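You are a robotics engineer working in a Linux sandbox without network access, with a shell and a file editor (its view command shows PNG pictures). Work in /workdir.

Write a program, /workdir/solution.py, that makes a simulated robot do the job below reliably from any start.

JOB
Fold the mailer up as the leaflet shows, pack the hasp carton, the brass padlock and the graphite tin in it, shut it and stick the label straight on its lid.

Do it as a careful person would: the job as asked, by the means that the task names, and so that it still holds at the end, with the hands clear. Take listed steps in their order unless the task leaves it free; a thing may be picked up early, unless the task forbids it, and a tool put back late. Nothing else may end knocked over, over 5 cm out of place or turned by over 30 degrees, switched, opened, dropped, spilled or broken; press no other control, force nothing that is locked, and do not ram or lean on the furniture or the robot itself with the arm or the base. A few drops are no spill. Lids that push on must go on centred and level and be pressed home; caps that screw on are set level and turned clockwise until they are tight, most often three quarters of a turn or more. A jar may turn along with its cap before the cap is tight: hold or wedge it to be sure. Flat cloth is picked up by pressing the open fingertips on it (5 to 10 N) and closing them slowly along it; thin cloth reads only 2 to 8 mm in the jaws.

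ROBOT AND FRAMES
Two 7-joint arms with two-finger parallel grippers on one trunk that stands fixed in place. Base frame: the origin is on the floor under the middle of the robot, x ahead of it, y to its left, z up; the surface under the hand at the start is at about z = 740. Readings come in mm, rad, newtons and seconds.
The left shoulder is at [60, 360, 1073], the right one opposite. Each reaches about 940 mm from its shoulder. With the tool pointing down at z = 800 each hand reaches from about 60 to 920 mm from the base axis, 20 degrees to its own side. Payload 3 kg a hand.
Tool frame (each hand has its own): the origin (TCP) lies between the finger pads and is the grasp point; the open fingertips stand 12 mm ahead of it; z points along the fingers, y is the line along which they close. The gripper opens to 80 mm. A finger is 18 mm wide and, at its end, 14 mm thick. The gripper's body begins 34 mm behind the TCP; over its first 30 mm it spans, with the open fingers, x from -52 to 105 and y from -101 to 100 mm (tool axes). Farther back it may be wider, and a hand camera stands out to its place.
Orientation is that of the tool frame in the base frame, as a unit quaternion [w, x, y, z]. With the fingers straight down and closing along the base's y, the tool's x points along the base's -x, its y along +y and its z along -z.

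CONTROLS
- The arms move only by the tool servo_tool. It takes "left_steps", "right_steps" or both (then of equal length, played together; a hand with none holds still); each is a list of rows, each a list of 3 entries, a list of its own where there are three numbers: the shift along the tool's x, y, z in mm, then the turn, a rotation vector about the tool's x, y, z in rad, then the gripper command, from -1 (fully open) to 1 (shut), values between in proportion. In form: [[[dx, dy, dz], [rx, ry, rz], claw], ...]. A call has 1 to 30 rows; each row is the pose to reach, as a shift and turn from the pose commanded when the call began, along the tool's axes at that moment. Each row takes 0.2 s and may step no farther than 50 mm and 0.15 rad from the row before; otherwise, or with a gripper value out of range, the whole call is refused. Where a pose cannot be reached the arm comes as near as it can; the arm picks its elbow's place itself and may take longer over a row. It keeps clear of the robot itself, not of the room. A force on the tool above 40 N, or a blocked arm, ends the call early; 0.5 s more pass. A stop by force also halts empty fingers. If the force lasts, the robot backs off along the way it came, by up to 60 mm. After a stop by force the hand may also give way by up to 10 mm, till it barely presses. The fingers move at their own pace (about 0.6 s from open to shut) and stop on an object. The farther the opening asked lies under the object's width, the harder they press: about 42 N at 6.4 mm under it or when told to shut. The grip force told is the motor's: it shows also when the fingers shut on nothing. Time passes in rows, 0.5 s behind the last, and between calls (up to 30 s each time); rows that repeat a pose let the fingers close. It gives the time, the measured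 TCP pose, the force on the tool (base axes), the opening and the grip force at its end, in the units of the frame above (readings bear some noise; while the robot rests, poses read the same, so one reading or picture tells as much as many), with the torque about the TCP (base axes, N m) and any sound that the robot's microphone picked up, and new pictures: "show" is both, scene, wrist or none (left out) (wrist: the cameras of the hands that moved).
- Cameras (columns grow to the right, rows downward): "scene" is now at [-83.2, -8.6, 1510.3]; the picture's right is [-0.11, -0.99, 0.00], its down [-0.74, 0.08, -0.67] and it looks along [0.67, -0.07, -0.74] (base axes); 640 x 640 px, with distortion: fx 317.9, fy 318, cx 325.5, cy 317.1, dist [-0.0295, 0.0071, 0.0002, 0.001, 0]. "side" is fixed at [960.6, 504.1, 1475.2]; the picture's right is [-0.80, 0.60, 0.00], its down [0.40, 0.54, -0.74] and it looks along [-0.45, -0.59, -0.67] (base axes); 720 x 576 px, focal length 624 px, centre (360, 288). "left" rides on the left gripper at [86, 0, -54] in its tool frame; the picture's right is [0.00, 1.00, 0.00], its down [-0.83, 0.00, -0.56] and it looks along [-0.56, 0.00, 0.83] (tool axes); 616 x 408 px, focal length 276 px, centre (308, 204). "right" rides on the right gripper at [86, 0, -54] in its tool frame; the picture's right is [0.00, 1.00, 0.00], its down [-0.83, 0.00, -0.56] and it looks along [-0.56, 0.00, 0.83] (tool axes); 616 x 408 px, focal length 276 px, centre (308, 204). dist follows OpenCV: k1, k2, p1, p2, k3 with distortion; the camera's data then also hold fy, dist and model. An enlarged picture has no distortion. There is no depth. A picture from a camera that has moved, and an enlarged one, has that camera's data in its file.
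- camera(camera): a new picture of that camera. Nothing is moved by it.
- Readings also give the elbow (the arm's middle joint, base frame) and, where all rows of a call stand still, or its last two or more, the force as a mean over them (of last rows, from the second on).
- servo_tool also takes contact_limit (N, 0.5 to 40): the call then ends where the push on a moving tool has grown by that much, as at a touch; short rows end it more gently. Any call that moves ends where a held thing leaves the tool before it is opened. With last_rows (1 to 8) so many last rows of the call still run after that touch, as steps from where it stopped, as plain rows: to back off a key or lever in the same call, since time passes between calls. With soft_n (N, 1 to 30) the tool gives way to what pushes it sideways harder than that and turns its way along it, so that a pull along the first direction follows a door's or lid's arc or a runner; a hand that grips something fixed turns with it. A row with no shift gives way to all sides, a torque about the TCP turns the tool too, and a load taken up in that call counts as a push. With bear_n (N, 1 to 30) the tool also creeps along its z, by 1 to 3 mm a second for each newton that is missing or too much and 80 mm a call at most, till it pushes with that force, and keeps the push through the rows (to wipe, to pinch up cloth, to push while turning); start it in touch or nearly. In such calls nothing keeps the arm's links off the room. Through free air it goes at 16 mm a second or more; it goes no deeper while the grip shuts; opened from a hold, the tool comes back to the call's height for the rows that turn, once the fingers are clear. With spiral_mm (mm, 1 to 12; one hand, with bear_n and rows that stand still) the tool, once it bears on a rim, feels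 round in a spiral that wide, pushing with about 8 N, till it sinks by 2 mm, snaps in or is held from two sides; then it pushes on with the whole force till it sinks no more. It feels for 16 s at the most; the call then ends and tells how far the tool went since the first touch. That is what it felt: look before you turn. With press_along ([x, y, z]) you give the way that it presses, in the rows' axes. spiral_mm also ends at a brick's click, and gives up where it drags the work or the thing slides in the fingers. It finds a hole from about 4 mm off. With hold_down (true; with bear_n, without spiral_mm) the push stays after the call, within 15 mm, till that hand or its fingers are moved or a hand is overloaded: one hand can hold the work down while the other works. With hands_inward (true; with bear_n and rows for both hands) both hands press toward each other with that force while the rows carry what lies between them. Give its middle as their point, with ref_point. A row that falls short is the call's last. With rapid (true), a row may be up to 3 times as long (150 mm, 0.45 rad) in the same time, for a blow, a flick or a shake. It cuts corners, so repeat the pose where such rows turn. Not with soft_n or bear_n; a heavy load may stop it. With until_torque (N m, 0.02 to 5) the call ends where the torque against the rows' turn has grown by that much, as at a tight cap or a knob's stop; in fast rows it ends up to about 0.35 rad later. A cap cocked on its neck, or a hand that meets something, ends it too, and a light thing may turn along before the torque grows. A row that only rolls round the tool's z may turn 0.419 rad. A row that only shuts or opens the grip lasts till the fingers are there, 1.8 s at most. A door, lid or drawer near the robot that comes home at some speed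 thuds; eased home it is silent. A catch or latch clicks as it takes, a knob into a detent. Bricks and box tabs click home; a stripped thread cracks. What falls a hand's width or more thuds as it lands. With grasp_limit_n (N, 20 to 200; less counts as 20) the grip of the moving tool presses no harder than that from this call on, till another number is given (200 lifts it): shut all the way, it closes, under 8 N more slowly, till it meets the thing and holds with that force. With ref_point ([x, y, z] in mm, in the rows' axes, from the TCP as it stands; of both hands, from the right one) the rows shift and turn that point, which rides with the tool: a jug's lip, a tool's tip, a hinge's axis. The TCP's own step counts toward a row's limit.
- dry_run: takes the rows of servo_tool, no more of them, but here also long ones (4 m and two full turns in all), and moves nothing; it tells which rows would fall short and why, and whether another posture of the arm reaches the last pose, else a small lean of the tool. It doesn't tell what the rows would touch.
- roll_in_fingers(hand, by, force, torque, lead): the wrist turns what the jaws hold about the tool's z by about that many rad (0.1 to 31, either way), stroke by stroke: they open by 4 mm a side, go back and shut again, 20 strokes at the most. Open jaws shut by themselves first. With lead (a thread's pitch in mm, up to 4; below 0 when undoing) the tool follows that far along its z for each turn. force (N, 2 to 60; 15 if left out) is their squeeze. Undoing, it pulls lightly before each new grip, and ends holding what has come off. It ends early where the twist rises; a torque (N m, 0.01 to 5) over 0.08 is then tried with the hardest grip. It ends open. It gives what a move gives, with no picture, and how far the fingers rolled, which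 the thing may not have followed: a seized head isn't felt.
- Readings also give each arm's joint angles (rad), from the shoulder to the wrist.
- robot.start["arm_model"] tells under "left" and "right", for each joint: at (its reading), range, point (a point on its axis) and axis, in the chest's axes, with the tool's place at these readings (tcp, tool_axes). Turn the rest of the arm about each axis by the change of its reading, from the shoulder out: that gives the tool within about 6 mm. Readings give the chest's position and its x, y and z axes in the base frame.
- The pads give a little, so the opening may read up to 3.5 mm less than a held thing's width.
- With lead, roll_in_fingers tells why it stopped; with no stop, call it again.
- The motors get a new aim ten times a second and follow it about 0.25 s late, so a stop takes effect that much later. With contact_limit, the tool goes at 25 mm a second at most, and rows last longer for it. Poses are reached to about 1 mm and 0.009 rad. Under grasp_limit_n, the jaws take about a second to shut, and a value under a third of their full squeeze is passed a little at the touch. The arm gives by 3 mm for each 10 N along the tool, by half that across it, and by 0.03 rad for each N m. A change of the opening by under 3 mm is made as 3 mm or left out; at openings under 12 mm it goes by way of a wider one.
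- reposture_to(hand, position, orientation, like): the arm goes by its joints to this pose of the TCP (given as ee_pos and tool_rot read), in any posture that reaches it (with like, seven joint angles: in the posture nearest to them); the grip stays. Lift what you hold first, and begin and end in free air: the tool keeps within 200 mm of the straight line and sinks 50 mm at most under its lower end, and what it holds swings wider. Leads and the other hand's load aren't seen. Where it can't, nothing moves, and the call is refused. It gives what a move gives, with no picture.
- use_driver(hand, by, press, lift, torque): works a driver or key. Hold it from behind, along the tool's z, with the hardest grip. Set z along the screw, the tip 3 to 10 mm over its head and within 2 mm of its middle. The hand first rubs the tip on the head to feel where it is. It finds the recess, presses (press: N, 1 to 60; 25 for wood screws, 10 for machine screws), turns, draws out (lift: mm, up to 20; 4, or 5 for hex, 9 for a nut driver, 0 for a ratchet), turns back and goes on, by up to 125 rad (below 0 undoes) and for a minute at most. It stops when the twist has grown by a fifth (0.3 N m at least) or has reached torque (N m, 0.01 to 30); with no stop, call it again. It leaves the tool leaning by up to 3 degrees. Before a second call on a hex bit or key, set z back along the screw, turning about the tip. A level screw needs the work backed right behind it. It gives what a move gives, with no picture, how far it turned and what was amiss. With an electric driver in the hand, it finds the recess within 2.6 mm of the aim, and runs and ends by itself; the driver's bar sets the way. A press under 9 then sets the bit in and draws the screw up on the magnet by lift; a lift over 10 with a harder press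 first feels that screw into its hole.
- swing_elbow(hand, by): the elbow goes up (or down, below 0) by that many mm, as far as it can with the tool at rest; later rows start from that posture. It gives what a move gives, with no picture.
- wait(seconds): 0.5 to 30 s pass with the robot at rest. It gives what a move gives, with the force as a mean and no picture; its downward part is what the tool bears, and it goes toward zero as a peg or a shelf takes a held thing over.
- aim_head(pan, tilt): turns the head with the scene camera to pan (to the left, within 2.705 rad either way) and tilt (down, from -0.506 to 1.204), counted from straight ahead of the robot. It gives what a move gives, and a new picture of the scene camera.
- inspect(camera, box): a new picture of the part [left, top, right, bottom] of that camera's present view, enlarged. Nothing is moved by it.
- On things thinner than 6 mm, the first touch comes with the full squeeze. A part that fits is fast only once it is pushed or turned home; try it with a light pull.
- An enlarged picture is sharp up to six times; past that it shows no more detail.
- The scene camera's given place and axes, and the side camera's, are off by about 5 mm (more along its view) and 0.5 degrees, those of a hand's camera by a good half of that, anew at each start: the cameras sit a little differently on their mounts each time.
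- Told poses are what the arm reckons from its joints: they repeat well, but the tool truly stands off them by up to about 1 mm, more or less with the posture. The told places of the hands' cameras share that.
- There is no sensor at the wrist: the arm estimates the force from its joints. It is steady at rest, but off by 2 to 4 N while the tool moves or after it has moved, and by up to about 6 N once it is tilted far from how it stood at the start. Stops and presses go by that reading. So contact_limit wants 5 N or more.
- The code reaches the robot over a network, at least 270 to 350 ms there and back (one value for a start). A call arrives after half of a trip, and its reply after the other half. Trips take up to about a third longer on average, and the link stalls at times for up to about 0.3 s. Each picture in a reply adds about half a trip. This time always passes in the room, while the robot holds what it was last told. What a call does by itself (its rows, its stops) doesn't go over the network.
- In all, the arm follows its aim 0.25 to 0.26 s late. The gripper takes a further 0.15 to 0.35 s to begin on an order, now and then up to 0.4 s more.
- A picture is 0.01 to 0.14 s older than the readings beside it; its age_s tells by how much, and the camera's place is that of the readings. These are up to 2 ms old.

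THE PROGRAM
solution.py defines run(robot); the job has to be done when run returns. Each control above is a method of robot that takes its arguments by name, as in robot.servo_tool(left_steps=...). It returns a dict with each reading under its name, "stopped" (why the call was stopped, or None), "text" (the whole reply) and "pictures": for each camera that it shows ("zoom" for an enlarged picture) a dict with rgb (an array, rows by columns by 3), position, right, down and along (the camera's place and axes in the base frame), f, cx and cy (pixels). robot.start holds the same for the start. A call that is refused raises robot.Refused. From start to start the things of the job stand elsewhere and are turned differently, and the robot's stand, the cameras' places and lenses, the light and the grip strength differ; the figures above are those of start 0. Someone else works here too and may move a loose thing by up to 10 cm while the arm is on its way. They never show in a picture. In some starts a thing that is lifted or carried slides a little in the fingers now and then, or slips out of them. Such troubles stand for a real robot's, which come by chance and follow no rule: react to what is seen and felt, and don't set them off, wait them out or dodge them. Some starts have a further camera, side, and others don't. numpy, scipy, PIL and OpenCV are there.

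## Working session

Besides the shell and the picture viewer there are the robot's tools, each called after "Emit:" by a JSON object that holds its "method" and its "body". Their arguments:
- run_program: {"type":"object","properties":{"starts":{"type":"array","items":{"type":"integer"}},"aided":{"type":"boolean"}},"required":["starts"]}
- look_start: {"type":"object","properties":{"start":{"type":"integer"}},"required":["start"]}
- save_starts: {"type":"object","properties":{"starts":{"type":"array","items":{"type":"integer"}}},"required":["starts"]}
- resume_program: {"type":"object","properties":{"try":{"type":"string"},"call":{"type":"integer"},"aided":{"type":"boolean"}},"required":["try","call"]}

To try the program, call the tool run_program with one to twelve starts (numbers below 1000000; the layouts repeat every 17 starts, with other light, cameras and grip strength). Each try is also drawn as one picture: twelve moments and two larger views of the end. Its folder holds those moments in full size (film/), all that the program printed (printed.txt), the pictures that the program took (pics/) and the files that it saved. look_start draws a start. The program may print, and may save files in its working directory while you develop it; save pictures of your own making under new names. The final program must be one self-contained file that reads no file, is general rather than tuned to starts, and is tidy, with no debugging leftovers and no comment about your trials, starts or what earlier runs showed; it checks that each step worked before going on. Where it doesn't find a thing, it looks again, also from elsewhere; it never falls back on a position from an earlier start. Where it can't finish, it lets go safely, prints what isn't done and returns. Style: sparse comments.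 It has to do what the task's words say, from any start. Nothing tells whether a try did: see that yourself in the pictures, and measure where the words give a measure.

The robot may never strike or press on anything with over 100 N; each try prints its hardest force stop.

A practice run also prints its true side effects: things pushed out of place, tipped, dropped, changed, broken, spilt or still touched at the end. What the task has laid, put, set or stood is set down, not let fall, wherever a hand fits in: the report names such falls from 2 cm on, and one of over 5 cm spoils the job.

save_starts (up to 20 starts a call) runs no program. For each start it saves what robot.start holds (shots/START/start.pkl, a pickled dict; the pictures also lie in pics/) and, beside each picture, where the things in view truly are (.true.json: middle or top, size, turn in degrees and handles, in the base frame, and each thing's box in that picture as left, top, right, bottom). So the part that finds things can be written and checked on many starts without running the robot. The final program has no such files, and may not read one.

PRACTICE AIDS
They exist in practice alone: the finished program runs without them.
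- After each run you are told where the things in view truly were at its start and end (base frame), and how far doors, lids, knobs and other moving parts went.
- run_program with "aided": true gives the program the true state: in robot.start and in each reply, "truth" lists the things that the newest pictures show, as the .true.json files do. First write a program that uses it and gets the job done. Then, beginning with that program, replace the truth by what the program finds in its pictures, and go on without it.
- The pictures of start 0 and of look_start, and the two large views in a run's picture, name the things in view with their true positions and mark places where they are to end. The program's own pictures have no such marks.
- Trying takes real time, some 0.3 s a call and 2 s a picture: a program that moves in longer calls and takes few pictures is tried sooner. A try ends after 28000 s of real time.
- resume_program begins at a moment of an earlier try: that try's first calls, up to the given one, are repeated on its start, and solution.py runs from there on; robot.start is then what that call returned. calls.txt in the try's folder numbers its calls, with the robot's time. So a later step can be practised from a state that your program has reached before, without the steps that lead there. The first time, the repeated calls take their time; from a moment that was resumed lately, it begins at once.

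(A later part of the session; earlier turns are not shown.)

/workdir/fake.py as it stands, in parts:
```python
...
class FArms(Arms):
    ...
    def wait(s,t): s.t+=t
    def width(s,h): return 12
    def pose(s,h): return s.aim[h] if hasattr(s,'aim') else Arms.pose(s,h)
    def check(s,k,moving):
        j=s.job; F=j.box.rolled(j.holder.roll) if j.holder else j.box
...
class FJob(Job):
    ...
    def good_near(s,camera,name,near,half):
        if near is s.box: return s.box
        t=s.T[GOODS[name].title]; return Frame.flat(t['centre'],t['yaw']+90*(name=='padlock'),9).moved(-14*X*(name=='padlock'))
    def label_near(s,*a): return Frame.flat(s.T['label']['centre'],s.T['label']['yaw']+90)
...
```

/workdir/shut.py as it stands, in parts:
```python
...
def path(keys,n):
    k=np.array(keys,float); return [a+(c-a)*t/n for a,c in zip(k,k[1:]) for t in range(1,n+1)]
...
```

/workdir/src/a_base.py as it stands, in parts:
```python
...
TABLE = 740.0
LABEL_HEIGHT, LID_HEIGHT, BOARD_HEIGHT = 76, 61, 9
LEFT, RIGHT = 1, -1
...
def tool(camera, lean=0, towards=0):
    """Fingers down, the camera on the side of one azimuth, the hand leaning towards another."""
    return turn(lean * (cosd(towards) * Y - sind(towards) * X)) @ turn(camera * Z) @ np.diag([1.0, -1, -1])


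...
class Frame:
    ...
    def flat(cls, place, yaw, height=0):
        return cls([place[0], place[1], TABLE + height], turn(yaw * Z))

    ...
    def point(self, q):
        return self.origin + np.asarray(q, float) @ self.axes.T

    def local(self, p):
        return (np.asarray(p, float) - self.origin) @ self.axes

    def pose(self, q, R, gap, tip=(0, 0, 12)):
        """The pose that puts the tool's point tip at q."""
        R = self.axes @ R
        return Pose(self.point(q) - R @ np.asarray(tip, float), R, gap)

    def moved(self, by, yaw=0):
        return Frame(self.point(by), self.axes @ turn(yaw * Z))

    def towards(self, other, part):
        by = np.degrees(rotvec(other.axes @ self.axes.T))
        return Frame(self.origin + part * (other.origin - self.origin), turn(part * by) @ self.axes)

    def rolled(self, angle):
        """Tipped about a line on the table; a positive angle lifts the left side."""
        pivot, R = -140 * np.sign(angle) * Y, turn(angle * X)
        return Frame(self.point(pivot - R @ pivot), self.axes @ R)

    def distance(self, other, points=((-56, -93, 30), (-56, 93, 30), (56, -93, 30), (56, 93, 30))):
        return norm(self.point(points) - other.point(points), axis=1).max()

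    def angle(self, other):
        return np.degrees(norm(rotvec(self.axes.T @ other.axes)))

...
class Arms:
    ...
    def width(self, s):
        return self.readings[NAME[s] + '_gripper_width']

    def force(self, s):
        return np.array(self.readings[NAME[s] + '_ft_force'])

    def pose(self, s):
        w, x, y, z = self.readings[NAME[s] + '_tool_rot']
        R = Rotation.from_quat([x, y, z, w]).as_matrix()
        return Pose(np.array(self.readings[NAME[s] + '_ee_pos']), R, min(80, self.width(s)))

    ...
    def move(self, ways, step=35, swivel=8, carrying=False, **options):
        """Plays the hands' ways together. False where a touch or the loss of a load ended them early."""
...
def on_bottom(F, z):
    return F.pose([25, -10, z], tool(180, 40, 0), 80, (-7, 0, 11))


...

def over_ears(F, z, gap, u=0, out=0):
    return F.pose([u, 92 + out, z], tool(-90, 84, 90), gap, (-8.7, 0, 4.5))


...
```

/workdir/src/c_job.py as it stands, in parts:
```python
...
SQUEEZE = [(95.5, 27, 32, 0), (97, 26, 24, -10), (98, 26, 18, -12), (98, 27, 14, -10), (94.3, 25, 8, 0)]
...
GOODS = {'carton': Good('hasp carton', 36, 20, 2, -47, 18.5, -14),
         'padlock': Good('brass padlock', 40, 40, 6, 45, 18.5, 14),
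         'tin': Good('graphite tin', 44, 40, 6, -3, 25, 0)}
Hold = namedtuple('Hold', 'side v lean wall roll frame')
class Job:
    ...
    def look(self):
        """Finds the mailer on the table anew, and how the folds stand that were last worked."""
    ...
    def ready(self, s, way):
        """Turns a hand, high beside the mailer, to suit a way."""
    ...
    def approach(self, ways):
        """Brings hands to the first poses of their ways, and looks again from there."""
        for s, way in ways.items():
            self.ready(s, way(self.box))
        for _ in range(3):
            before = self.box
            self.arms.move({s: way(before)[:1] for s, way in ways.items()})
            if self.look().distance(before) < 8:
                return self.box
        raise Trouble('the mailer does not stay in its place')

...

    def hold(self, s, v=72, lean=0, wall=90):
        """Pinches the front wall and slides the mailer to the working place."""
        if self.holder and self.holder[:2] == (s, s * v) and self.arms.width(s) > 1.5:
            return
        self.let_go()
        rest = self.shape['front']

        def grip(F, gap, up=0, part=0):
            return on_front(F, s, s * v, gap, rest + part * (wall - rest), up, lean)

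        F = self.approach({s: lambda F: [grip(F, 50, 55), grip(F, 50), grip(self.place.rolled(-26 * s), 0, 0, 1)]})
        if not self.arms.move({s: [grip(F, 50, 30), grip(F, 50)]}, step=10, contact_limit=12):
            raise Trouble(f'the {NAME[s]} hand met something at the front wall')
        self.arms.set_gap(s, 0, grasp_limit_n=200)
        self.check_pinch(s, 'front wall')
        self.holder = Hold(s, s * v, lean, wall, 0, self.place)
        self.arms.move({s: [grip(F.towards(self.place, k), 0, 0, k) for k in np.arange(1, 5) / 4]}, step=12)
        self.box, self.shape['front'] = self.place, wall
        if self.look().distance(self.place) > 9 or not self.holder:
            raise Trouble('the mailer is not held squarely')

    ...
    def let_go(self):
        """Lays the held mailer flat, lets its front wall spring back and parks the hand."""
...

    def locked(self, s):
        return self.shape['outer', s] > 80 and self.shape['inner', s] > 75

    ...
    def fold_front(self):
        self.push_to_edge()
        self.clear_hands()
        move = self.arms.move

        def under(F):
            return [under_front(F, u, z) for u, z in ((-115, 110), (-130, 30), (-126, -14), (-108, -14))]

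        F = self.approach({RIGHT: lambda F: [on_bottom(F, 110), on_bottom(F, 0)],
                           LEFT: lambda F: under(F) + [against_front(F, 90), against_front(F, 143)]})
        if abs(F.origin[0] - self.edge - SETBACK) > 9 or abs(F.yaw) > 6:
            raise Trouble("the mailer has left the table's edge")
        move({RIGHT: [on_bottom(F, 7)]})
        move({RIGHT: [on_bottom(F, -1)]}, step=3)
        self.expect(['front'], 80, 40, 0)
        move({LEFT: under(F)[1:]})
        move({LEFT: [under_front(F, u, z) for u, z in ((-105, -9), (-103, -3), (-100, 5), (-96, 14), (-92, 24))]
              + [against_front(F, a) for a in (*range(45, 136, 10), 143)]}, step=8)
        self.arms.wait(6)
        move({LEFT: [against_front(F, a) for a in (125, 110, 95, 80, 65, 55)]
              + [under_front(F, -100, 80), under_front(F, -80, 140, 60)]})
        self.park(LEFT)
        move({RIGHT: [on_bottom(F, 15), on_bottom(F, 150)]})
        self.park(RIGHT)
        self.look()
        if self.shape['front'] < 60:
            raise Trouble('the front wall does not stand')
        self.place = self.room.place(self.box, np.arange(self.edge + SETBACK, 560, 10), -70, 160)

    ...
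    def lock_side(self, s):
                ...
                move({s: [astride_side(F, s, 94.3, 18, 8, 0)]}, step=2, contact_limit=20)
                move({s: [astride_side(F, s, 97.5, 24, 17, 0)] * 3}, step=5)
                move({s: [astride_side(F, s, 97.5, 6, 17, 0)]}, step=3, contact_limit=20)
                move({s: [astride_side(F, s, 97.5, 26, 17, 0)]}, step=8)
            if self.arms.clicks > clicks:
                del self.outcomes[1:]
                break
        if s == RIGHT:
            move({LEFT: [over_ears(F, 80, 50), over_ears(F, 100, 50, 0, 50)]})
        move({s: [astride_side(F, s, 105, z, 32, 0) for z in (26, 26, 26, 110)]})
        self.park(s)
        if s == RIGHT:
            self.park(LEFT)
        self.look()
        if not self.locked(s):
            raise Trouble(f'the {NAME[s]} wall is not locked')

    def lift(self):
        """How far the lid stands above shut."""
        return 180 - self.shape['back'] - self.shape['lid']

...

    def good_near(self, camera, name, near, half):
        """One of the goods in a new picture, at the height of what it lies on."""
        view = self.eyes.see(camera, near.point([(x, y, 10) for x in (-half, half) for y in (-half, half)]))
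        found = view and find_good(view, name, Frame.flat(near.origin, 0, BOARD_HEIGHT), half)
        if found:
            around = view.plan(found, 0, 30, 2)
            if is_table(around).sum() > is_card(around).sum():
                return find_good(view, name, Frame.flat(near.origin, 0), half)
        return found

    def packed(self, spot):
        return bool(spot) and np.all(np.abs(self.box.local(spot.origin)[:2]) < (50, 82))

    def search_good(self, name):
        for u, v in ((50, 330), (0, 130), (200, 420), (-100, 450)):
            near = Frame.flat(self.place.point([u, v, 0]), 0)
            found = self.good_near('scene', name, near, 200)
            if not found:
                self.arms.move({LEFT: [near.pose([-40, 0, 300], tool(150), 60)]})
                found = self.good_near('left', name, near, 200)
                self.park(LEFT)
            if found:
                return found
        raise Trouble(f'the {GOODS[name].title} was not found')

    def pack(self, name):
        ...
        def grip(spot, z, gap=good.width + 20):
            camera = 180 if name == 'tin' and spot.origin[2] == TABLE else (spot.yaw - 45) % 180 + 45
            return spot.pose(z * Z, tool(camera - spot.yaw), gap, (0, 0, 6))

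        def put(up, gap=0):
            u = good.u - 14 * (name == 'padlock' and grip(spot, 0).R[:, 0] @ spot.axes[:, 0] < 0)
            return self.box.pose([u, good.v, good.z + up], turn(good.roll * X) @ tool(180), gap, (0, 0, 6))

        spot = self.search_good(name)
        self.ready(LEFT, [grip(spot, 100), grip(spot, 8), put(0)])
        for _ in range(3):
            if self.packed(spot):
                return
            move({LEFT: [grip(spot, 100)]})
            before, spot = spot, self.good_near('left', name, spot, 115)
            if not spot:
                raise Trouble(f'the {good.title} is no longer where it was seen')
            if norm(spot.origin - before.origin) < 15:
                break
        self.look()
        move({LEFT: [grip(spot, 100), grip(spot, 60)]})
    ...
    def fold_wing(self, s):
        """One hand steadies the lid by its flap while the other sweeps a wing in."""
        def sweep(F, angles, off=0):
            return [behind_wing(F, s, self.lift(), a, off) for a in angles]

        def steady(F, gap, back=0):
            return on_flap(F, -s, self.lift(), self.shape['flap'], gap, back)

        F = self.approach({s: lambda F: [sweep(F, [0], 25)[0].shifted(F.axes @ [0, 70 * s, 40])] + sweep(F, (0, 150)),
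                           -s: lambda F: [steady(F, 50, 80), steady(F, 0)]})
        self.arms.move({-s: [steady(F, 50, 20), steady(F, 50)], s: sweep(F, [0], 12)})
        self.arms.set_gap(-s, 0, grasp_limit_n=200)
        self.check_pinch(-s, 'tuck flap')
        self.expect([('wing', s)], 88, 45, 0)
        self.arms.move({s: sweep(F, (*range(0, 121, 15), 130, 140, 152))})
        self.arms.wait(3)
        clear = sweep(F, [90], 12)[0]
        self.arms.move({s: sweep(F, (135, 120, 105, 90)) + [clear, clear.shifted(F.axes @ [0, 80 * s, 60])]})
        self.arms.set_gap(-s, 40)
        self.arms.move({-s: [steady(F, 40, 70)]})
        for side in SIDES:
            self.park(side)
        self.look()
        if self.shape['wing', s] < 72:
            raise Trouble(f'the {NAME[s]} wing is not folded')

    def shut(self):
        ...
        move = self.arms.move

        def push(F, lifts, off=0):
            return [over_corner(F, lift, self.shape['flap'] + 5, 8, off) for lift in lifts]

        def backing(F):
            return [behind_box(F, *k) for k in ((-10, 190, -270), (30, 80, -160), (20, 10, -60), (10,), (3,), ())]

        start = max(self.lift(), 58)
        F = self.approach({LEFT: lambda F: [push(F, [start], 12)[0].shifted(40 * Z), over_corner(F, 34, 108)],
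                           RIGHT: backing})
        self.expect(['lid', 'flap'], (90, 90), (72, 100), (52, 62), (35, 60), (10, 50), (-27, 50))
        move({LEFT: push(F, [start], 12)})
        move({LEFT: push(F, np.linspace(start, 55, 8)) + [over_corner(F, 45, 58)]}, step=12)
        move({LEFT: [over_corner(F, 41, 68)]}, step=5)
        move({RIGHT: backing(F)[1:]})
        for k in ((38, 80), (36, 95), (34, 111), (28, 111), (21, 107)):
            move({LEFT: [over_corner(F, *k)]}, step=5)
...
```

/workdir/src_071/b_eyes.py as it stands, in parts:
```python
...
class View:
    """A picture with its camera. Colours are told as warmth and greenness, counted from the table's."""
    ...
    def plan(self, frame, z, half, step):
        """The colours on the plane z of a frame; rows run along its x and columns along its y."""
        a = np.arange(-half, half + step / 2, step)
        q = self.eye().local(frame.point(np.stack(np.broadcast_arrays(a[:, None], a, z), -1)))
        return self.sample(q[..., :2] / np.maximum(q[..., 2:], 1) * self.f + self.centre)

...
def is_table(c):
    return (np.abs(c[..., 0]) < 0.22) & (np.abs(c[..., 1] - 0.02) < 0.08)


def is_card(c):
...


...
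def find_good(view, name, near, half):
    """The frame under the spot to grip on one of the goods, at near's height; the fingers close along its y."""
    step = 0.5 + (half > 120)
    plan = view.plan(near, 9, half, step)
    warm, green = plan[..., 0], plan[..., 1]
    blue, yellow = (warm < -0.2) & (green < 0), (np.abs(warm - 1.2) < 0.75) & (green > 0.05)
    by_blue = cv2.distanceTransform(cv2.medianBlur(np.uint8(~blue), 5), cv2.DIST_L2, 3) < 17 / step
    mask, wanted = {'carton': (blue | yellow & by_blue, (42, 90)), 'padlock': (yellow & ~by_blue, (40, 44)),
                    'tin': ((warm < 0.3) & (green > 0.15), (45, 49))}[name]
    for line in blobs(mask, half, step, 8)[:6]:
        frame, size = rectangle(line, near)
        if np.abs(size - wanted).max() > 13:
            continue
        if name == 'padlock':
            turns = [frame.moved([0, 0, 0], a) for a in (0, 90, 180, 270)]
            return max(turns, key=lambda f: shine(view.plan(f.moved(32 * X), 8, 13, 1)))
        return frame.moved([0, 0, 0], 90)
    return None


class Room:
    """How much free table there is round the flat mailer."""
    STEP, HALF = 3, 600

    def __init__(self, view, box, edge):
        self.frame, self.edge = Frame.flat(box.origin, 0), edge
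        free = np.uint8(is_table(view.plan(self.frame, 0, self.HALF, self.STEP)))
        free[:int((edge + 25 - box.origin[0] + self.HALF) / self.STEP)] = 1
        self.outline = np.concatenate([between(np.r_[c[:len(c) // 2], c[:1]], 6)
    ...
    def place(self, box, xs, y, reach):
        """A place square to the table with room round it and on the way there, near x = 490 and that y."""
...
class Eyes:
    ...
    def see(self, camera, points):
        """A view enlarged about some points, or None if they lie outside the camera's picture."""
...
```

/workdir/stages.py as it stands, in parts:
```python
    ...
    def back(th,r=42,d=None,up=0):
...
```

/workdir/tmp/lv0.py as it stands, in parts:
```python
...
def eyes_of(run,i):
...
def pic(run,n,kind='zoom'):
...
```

View /workdir/tmp/a.png

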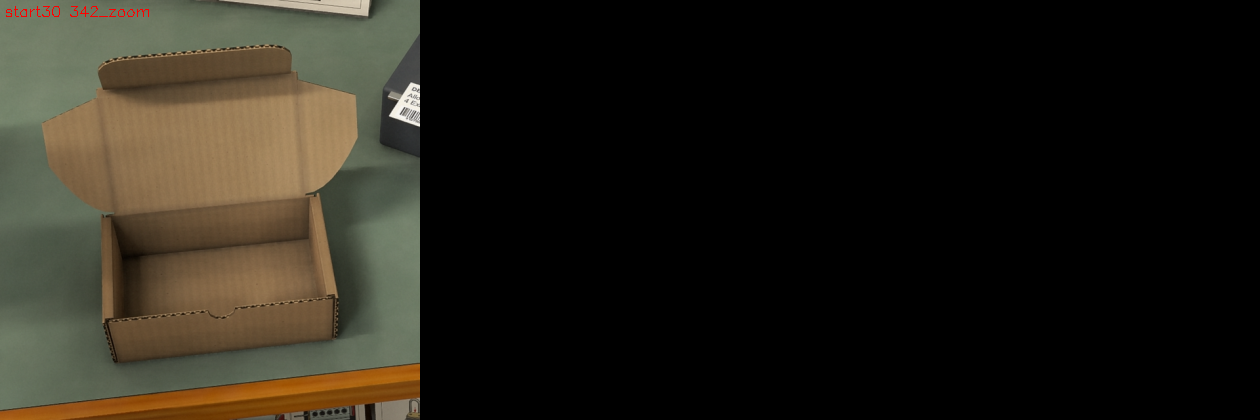

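```bash
cd /workdir && ls runs/073_start30/pics/*.png | wc -l; fs=$(ls runs/073_start30/pics/*.png | sort -V | tail -8 | head -4); ./mont 2 560 $fs; cat tmp/lv0.py
```

```text
162
import sys,pickle,json,glob,cv2,numpy as np
sys.path.insert(0,'/workdir')
import final as fi
from final import *
np.set_printoptions(precision=2,suppress=True,linewidth=200)
class E: pass
def eyes_of(run,i):
    S=pickle.load(open(f'/workdir/runs/{run}/state{i}.pkl','rb')); e=E(); vars(e).update(S['eyes']); return e,S
def pic(run,n,kind='zoom'):
    p=json.load(open(f'/workdir/runs/{run}/pics/{n:03d}_{kind}.json')); p['rgb']=cv2.imread(f'/workdir/runs/{run}/pics/{n:03d}_{kind}.png')[...,::-1].copy(); return p
```

View /workdir/tmp/a.png

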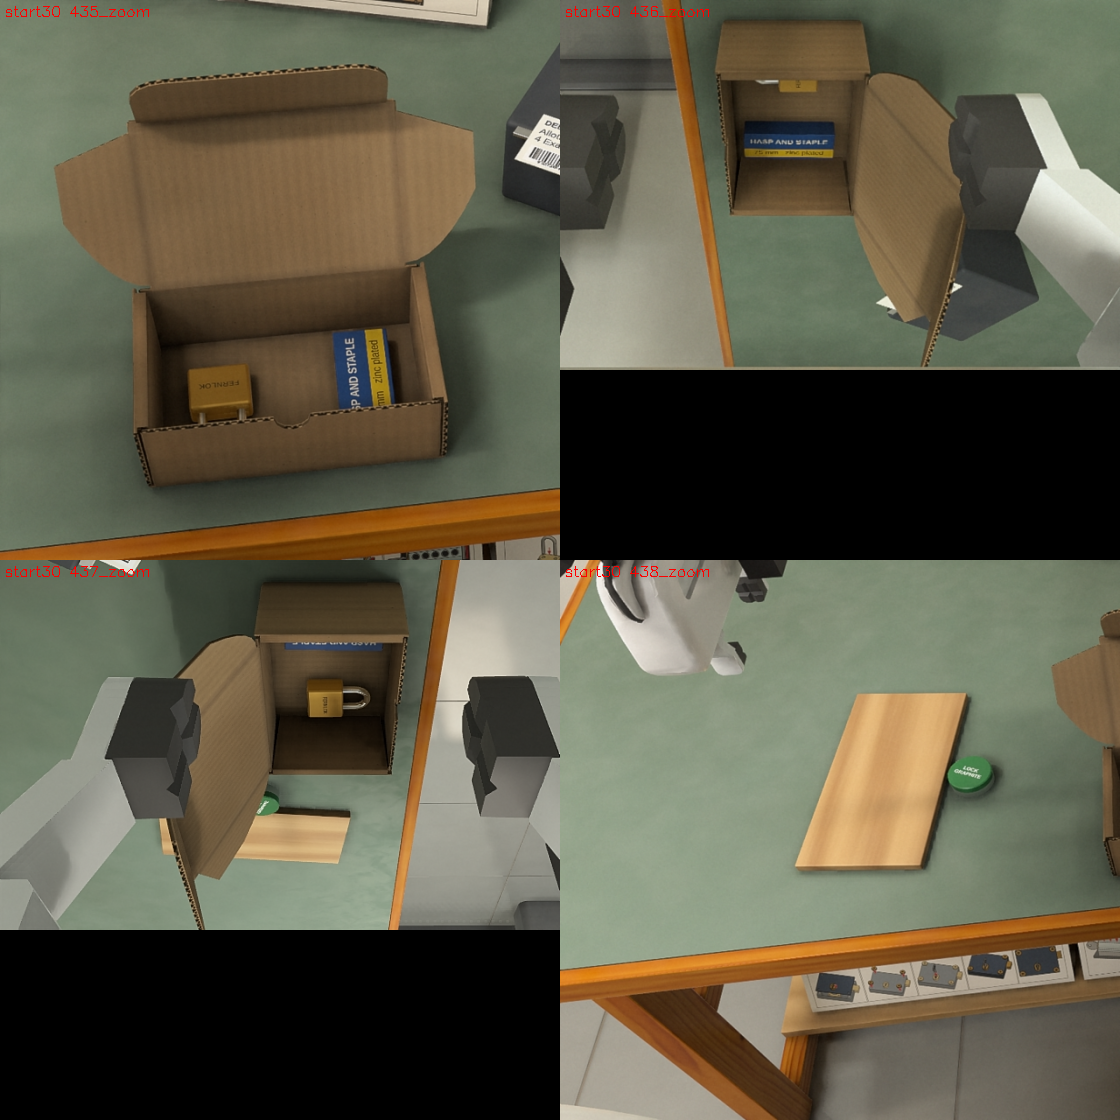

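```bash
cd /workdir && cp -r src src_073 && python3 - <<'E'
a=open('src/a_base.py').read(); b=open('src/b_eyes.py').read(); c=open('src/c_job.py').read()
def rep(s,o,n):
    assert s.count(o)==1,(s.count(o),o); return s.replace(o,n)
# front wall
c=rep(c,"((-115, 110), (-130, 30), (-126, -14), (-108, -14))","((-115, 110), (-130, 30), (-124, -2), (-106, -20))")
c=rep(c,'''        move({RIGHT: [on_bottom(F, 7)]})
        move({RIGHT: [on_bottom(F, -1)]}, step=3)
''','''        move({RIGHT: [on_bottom(F, 8)]})
        unloaded = self.arms.force(RIGHT)
        move({RIGHT: [on_bottom(F, 1)]}, step=3)
        missing = 16 - (self.arms.force(RIGHT) - unloaded)[2]
        move({RIGHT: [on_bottom(F, 1 - np.clip(missing / 4.2, -2, 4))]})
''')
c=rep(c,"((-105, -9), (-103, -3), (-100, 5), (-96, 14), (-92, 24))","((-105, -13), (-105, -5), (-104, 5), (-101, 16), (-96, 26))")
# ears after the clamp
c=rep(c,'''            move({LEFT: [over_ears(F, 80, 50), over_ears(F, 100, 50, 0, 50)]})
''','''            # Ears that the clamp has opened would block the left wall, so the fingertips push them back.
            keys = ((68, 0), (68, 26), (47, 26), (47, -4), (47, 26), (100, 50))
            move({LEFT: [over_ears(F, z, 50, 0, out) for z, out in keys]}, step=10)
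''')
c=rep(c,'''        for _ in range(3):
            for k in SQUEEZE:''','''        for _ in range(6):
            for k in SQUEEZE:''')
# holding at another place
c=rep(c,'''    def hold(self, s, v=72, lean=0, wall=90):
        """Pinches the front wall and slides the mailer to the working place."""
''','''    def hold(self, s, v=72, lean=0, wall=90, aside=0):
        """Pinches the front wall and slides the mailer to the working place, or so far to the left of it."""
''')
c=rep(c,"        rest = self.shape['front']\n","        rest, place = self.shape['front'], self.place.moved(aside * Y)\n")
c=rep(c,"grip(self.place.rolled(-26 * s), 0, 0, 1)","grip(place.rolled(-26 * s), 0, 0, 1)")
c=rep(c,'''Hold(s, s * v, lean, wall, 0, self.place)
        self.arms.move({s: [grip(F.towards(self.place, k), 0, 0, k) for k in np.arange(1, 5) / 4]}, step=12)
        self.box, self.shape['front'] = self.place, wall
        if self.look().distance(self.place) > 9 or not self.holder:''','''Hold(s, s * v, lean, wall, 0, place)
        self.arms.move({s: [grip(F.towards(place, k), 0, 0, k) for k in np.arange(1, 5) / 4]}, step=12)
        self.box, self.shape['front'] = place, wall
        if self.look().distance(place) > 9 or not self.holder:''')
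c=rep(c,'''    def locked(self, s):''','''    def slide(self, aside=0):
        """Slides the open mailer to the working place, or beside it, unless it is there."""
        if self.box.distance(self.place.moved(aside * Y)) > 30 and self.lift() > 85:
            self.hold(RIGHT, aside=aside)
            self.let_go()
            self.look()

    def locked(self, s):''')
i=c.index("    def good_near("); j=c.index("    def packed(")
c=c[:i]+'''    def good_near(self, camera, name, near, half):
        view = self.eyes.see(camera, near.point([(x, y, 10) for x in (-half, half) for y in (-half, half)]))
        return view and find_grip(view, name, GOODS[name].width, near, half)

'''+c[j:]
b=rep(b,'''    """The frame under the spot to grip on one of the goods, at near's height; the fingers close along its y."""''','''    """The frame under the middle of one of the goods, at near's height; its y is the way to grip it."""''')
b=rep(b,'''        return frame.moved([0, 0, 0], 90)
    return None
''','''        return frame.moved([0, 0, 0], 90) if name == 'carton' else Frame(frame.origin, near.axes)
    return None


def find_grip(view, name, width, near, half):
    """The frame in which to grip one of the goods; it lies on the table only where both fingers reach the table."""
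    found = find_good(view, name, Frame.flat(near.origin, near.yaw, BOARD_HEIGHT), half)
    around = found and view.plan(found, 0, 30, 2)
    if not found or is_table(around).sum() <= is_card(around).sum():
        return found
    found = find_good(view, name, Frame.flat(near.origin, near.yaw), half) or found
    x, y = np.abs(np.arange(-50, 51, 2))[:, None], np.abs(np.arange(-50, 51, 2))
    fingers = (x < 13) & (np.abs(y - width / 2 - 17) < 10)
    for by in sorted(range(-75, 91, 15), key=abs) if name == 'tin' else [0]:
        turned = Frame.flat(found.origin, found.yaw + by)
        if is_table(view.plan(turned, 0, 50, 2))[fingers].mean() > 0.96:
            return turned
    return Frame.flat(found.origin, found.yaw, BOARD_HEIGHT)
''')
c=rep(c,"((50, 330), (0, 130), (200, 420), (-100, 450))","((50, 330), (0, 90), (200, 420), (-100, 450))")
c=rep(c,'''            camera = 180 if name == 'tin' and spot.origin[2] == TABLE else (spot.yaw - 45) % 180 + 45
            return spot.pose(z * Z, tool(camera - spot.yaw), gap, (0, 0, 6))
''','''            return spot.pose(z * Z, tool((spot.yaw - 45) % 180 + 45 - spot.yaw), gap, (0, 0, 6))
''')
c=rep(c,'''        spot = self.search_good(name)
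        self.ready(LEFT''','''        spot = self.search_good(name)
        u, v, _ = self.place.local(spot.origin)
        if not self.packed(spot) and -180 < u < 260 and v < 230:
            self.slide(max(-135, v - 245))
        self.ready(LEFT''')
c=rep(c,'''        F = self.approach({s: lambda F: [sweep(F, [0], 25)''','''        self.slide()
        F = self.approach({s: lambda F: [sweep(F, [0], 25)''')
c=rep(c,'''        start = max(self.lift(), 58)
''','''        self.slide()
        start = max(self.lift(), 58)
''')
open('src/a_base.py','w').write(a); open('src/b_eyes.py','w').write(b); open('src/c_job.py','w').write(c)
f=open('fake.py').read()
f=f.replace("    def width(s,h): return 12\n","    def width(s,h): return 12\n    def force(s,h): return np.zeros(3)\n")
f=f.replace("return Frame.flat(t['centre'],t['yaw']+90*(name=='padlock'),9)","return Frame.flat(t['centre'],(t['yaw']+90*(name=='padlock'))*(name!='tin'),9)")
open('fake.py','w').write(f)
E
./build; cat > tmp/g1.py <<'E'
import sys; sys.path.insert(0,'/workdir/tmp')
from lv0 import *
e,S=eyes_of('073_start30',12); job=S['job']
import glob,re
ns=sorted(int(re.search(r'(\d+)_zoom',f)[1]) for f in glob.glob('/workdir/runs/073_start30/pics/*_zoom.png'))[-22:]
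for n in ns:
    p=pic('073_start30',n); cam='scene' if p['position'][2]>1400 else ('left' if p['position'][1]>0 else 'right')
    if cam=='right': continue
    v=View(cam,p,e); r=find_grip(v,'tin',44,Frame.flat((560,260),0),200 if cam=='scene' else 115)
    print(n,cam,np.round(p['position']),r and (r.origin,round(r.yaw)))
E
python3 tmp/g1.py; python3 fake.py > tmp/fake.out; awk '{print $1,$(NF-8),$(NF-7),$(NF-6),$(NF-5),$(NF-4),$(NF-3)}' tmp/fake.out | tr '\n' ';'; grep 'reach\|lock_side\|pack\|fold_front' tmp/fake.txt | cut -c1-150
```

```text
407 scene [ -88.  -10. 1504.] (array([574.5, 232.5, 749. ]), 0)
410 left [486. 233. 900.] (array([574.5, 232. , 740. ]), 60)
411 scene [ -88.  -10. 1504.] None
412 left [486. 233. 900.] (array([574.62, 231.62, 740.  ]), -75)
419 scene [ -88.  -10. 1504.] None
420 left [ 490.  402. 1094.] None
422 scene [ -88.  -10. 1504.] (array([574.5, 232.5, 749. ]), 0)
426 left [488. 232. 901.] (array([574.62, 231.62, 740.  ]), 60)
427 scene [ -88.  -10. 1504.] None
428 left [488. 232. 901.] (array([574.63, 231.62, 740.  ]), 60)
435 scene [ -88.  -10. 1504.] None
436 left [ 489.  402. 1094.] None
438 scene [ -88.  -10. 1504.] (array([574.5, 232.5, 749. ]), 0)
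441 left [487. 232. 900.] (array([575.  , 231.75, 740.  ]), 60)
442 scene [ -88.  -10. 1504.] None
443 left [487. 232. 900.] (array([574.54, 231.44, 740.  ]), 60)
0 reach 0.15 approach:908 feeder 6.8 take_label:1348;1 reach 0.15 crease_flap:1183 feeder 6.8 take_label:1348;2 reach 0.2 approach:908 feeder 6.8 take_label:1348;3 reach 0.19 ready:874 feeder 6.8 take_label:1348;4 reach 0.21 crease_flap:1183 feeder 6.8 take_label:1348;5 reach 0.1 crease_flap:1183 feeder 6.8 take_label:1348;6 reach 0.15 ready:874 feeder 6.8 take_label:1348;7 reach 0.15 ready:874 feeder 6.8 take_label:1348;8 reach 0.21 approach:908 feeder 6.8 take_label:1348;9 reach 0.14 approach:908 feeder 6.8 take_label:1348;10 reach 0.28 crease_flap:1183 feeder 6.8 take_label:1348;11 reach 0.18 ready:874 feeder 6.8 take_label:1348;12 reach 0.01 approach:908 feeder 6.8 take_label:1348;13 reach 0.1 crease_flap:1183 feeder 5.59 fold_wing:1269;14 reach 0.07 approach:908 feeder 6.8 take_label:1348;15 reach 0.18 approach:908 feeder 6.8 take_label:1348;16 reach 0.28 crease_flap:1183 feeder 6.8 take_label:1348;push_to_edge:992 < fold_front:1005 feeder=14@7
push_to_edge:994 < fold_front:1005 feeder=14@7 table=-2@0 box=7@3
push_to_edge:996 < fold_front:1005 feeder=11@13 table=-1@0 box=-2@2
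push_to_edge:999 < fold_front:1005 table=-1@0 box=-2@1
fold_front:1016 table=6@0 box=5@0
fold_front:1018 table=-1@0 box=0@0
fold_front:1020 table=-5@0 box=-2@0
fold_front:1022 box=4@0
fold_front:1023 box=-2@0
approach:908 < hold:933 < fold_back:1038 reach=0.01@12
let_go:963 < clamp_ears:1116 < lock_side:1126 box=-0@0
let_go:967 < clamp_ears:1116 < lock_side:1126 box=9@0
clamp_ears:1118 < lock_side:1126 box=-2@0
clamp_ears:1120 < lock_side:1126 board=7@2 box=-6@0
lock_side:1141 feeder=7@15 box=-12@0
lock_side:1143 box=-18@0 hands=10@1
lock_side:1147 box=-14@3 hands=1@13
lock_side:1150 box=-16@0 hands=13@1
lock_side:1151 box=-14@0 hands=12@0
lock_side:1152 table=6@0 box=-16@0 hands=12@0
lock_side:1153 box=-16@0 hands=12@0
lock_side:1160 board=1@0 box=-3@0
lock_side:1161 box=-12@3 hands=12@0
pack:1240 board=-11@3
pack:1242 board=-11@3
pack:1245 board=8@0 box=-4@10
pack:1248 box=4@0
pack:1249 table=4@0 box=1@0
```

```bash
cd /workdir && python3 - <<'E'
a=open('src/a_base.py').read(); b=open('src/b_eyes.py').read(); c=open('src/c_job.py').read()
def rep(s,o,n):
    assert s.count(o)==1,(s.count(o),o); return s.replace(o,n)
a=rep(a,'''def over_ears(F, z, gap, u=0, out=0):
    return F.pose([u, 92 + out, z], tool(-90, 84, 90), gap''','''def over_ears(F, z, gap, u=0, out=0, lean=84):
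    return F.pose([u, 92 + out, z], tool(-90, lean, 90), gap''')
c=rep(c,'''            keys = ((68, 0), (68, 26), (47, 26), (47, -4), (47, 26), (100, 50))
            move({LEFT: [over_ears(F, z, 50, 0, out) for z, out in keys]}, step=10)''','''            keys = ((70, 0), (70, 28), (48, 28), (48, -2), (48, 28), (100, 50))
            move({LEFT: [over_ears(F, z, 50, 0, out, 76) for z, out in keys]}, step=10)''')
i=b.index("    fingers = (x < 13)"); j=b.index("class Room:")
b=b[:i]+'''
    def room(frame, across):
        return is_table(view.plan(frame, 0, 50, 2))[(x < across) & (np.abs(y - width / 2 - 17) < 10)].mean()

    turns = [Frame.flat(found.origin, found.yaw + by) for by in (range(-80, 91, 10) if name == 'tin' else [0])]
    best = max(turns, key=lambda frame: room(frame, 30) - 0.0002 * frame.angle(near))
    return Frame.flat(best.origin, best.yaw, 0 if room(best, 13) > 0.96 else BOARD_HEIGHT)


'''+b[j:]
open('src/a_base.py','w').write(a); open('src/b_eyes.py','w').write(b); open('src/c_job.py','w').write(c)
E
./build; python3 tmp/g1.py | grep -v None | head -8;  python3 fake.py 0 2 3 13 > tmp/fake.out; grep 'lock_side:11[56]' tmp/fake.txt | cut -c1-150; python3 tmp/r1.py 12 | head
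```

```text
407 scene [ -88.  -10. 1504.] (array([574.5, 232.5, 749. ]), 80)
410 left [486. 233. 900.] (array([574.5, 232. , 740. ]), 80)
412 left [486. 233. 900.] (array([574.62, 231.62, 740.  ]), 80)
422 scene [ -88.  -10. 1504.] (array([574.5, 232.5, 749. ]), 80)
426 left [488. 232. 901.] (array([574.62, 231.62, 740.  ]), 80)
428 left [488. 232. 901.] (array([574.63, 231.62, 740.  ]), 80)
438 scene [ -88.  -10. 1504.] (array([574.5, 232.5, 749. ]), 80)
441 left [487. 232. 900.] (array([575.  , 231.75, 740.  ]), 80)
lock_side:1151 box=-16@0 hands=13@13
lock_side:1152 box=-14@0 hands=12@0
lock_side:1153 table=6@0 box=-16@0 hands=12@0
lock_side:1154 box=-16@0 hands=12@0
lock_side:1161 box=-6@0
lock_side:1162 box=-12@3 hands=12@0
12 approach:909 < hold:934 < fold_back:1039 right 0.02 8 14 [ 0.29 -0.44  0.07  3.01 -0.41  0.5  -0.84] [ 363.88 -261.02  914.83]
[-2.86 -1.73 -2.86  0.1  -2.86 -0.58 -3.65] [2.86 1.73 2.86 3.04 2.86 3.12 2.08] [-2.86 -1.73 -2.86  0.1  -2.86 -0.58 -3.65] [2.86 1.73 2.86 3.04 2.86 3.12 2.08]
```

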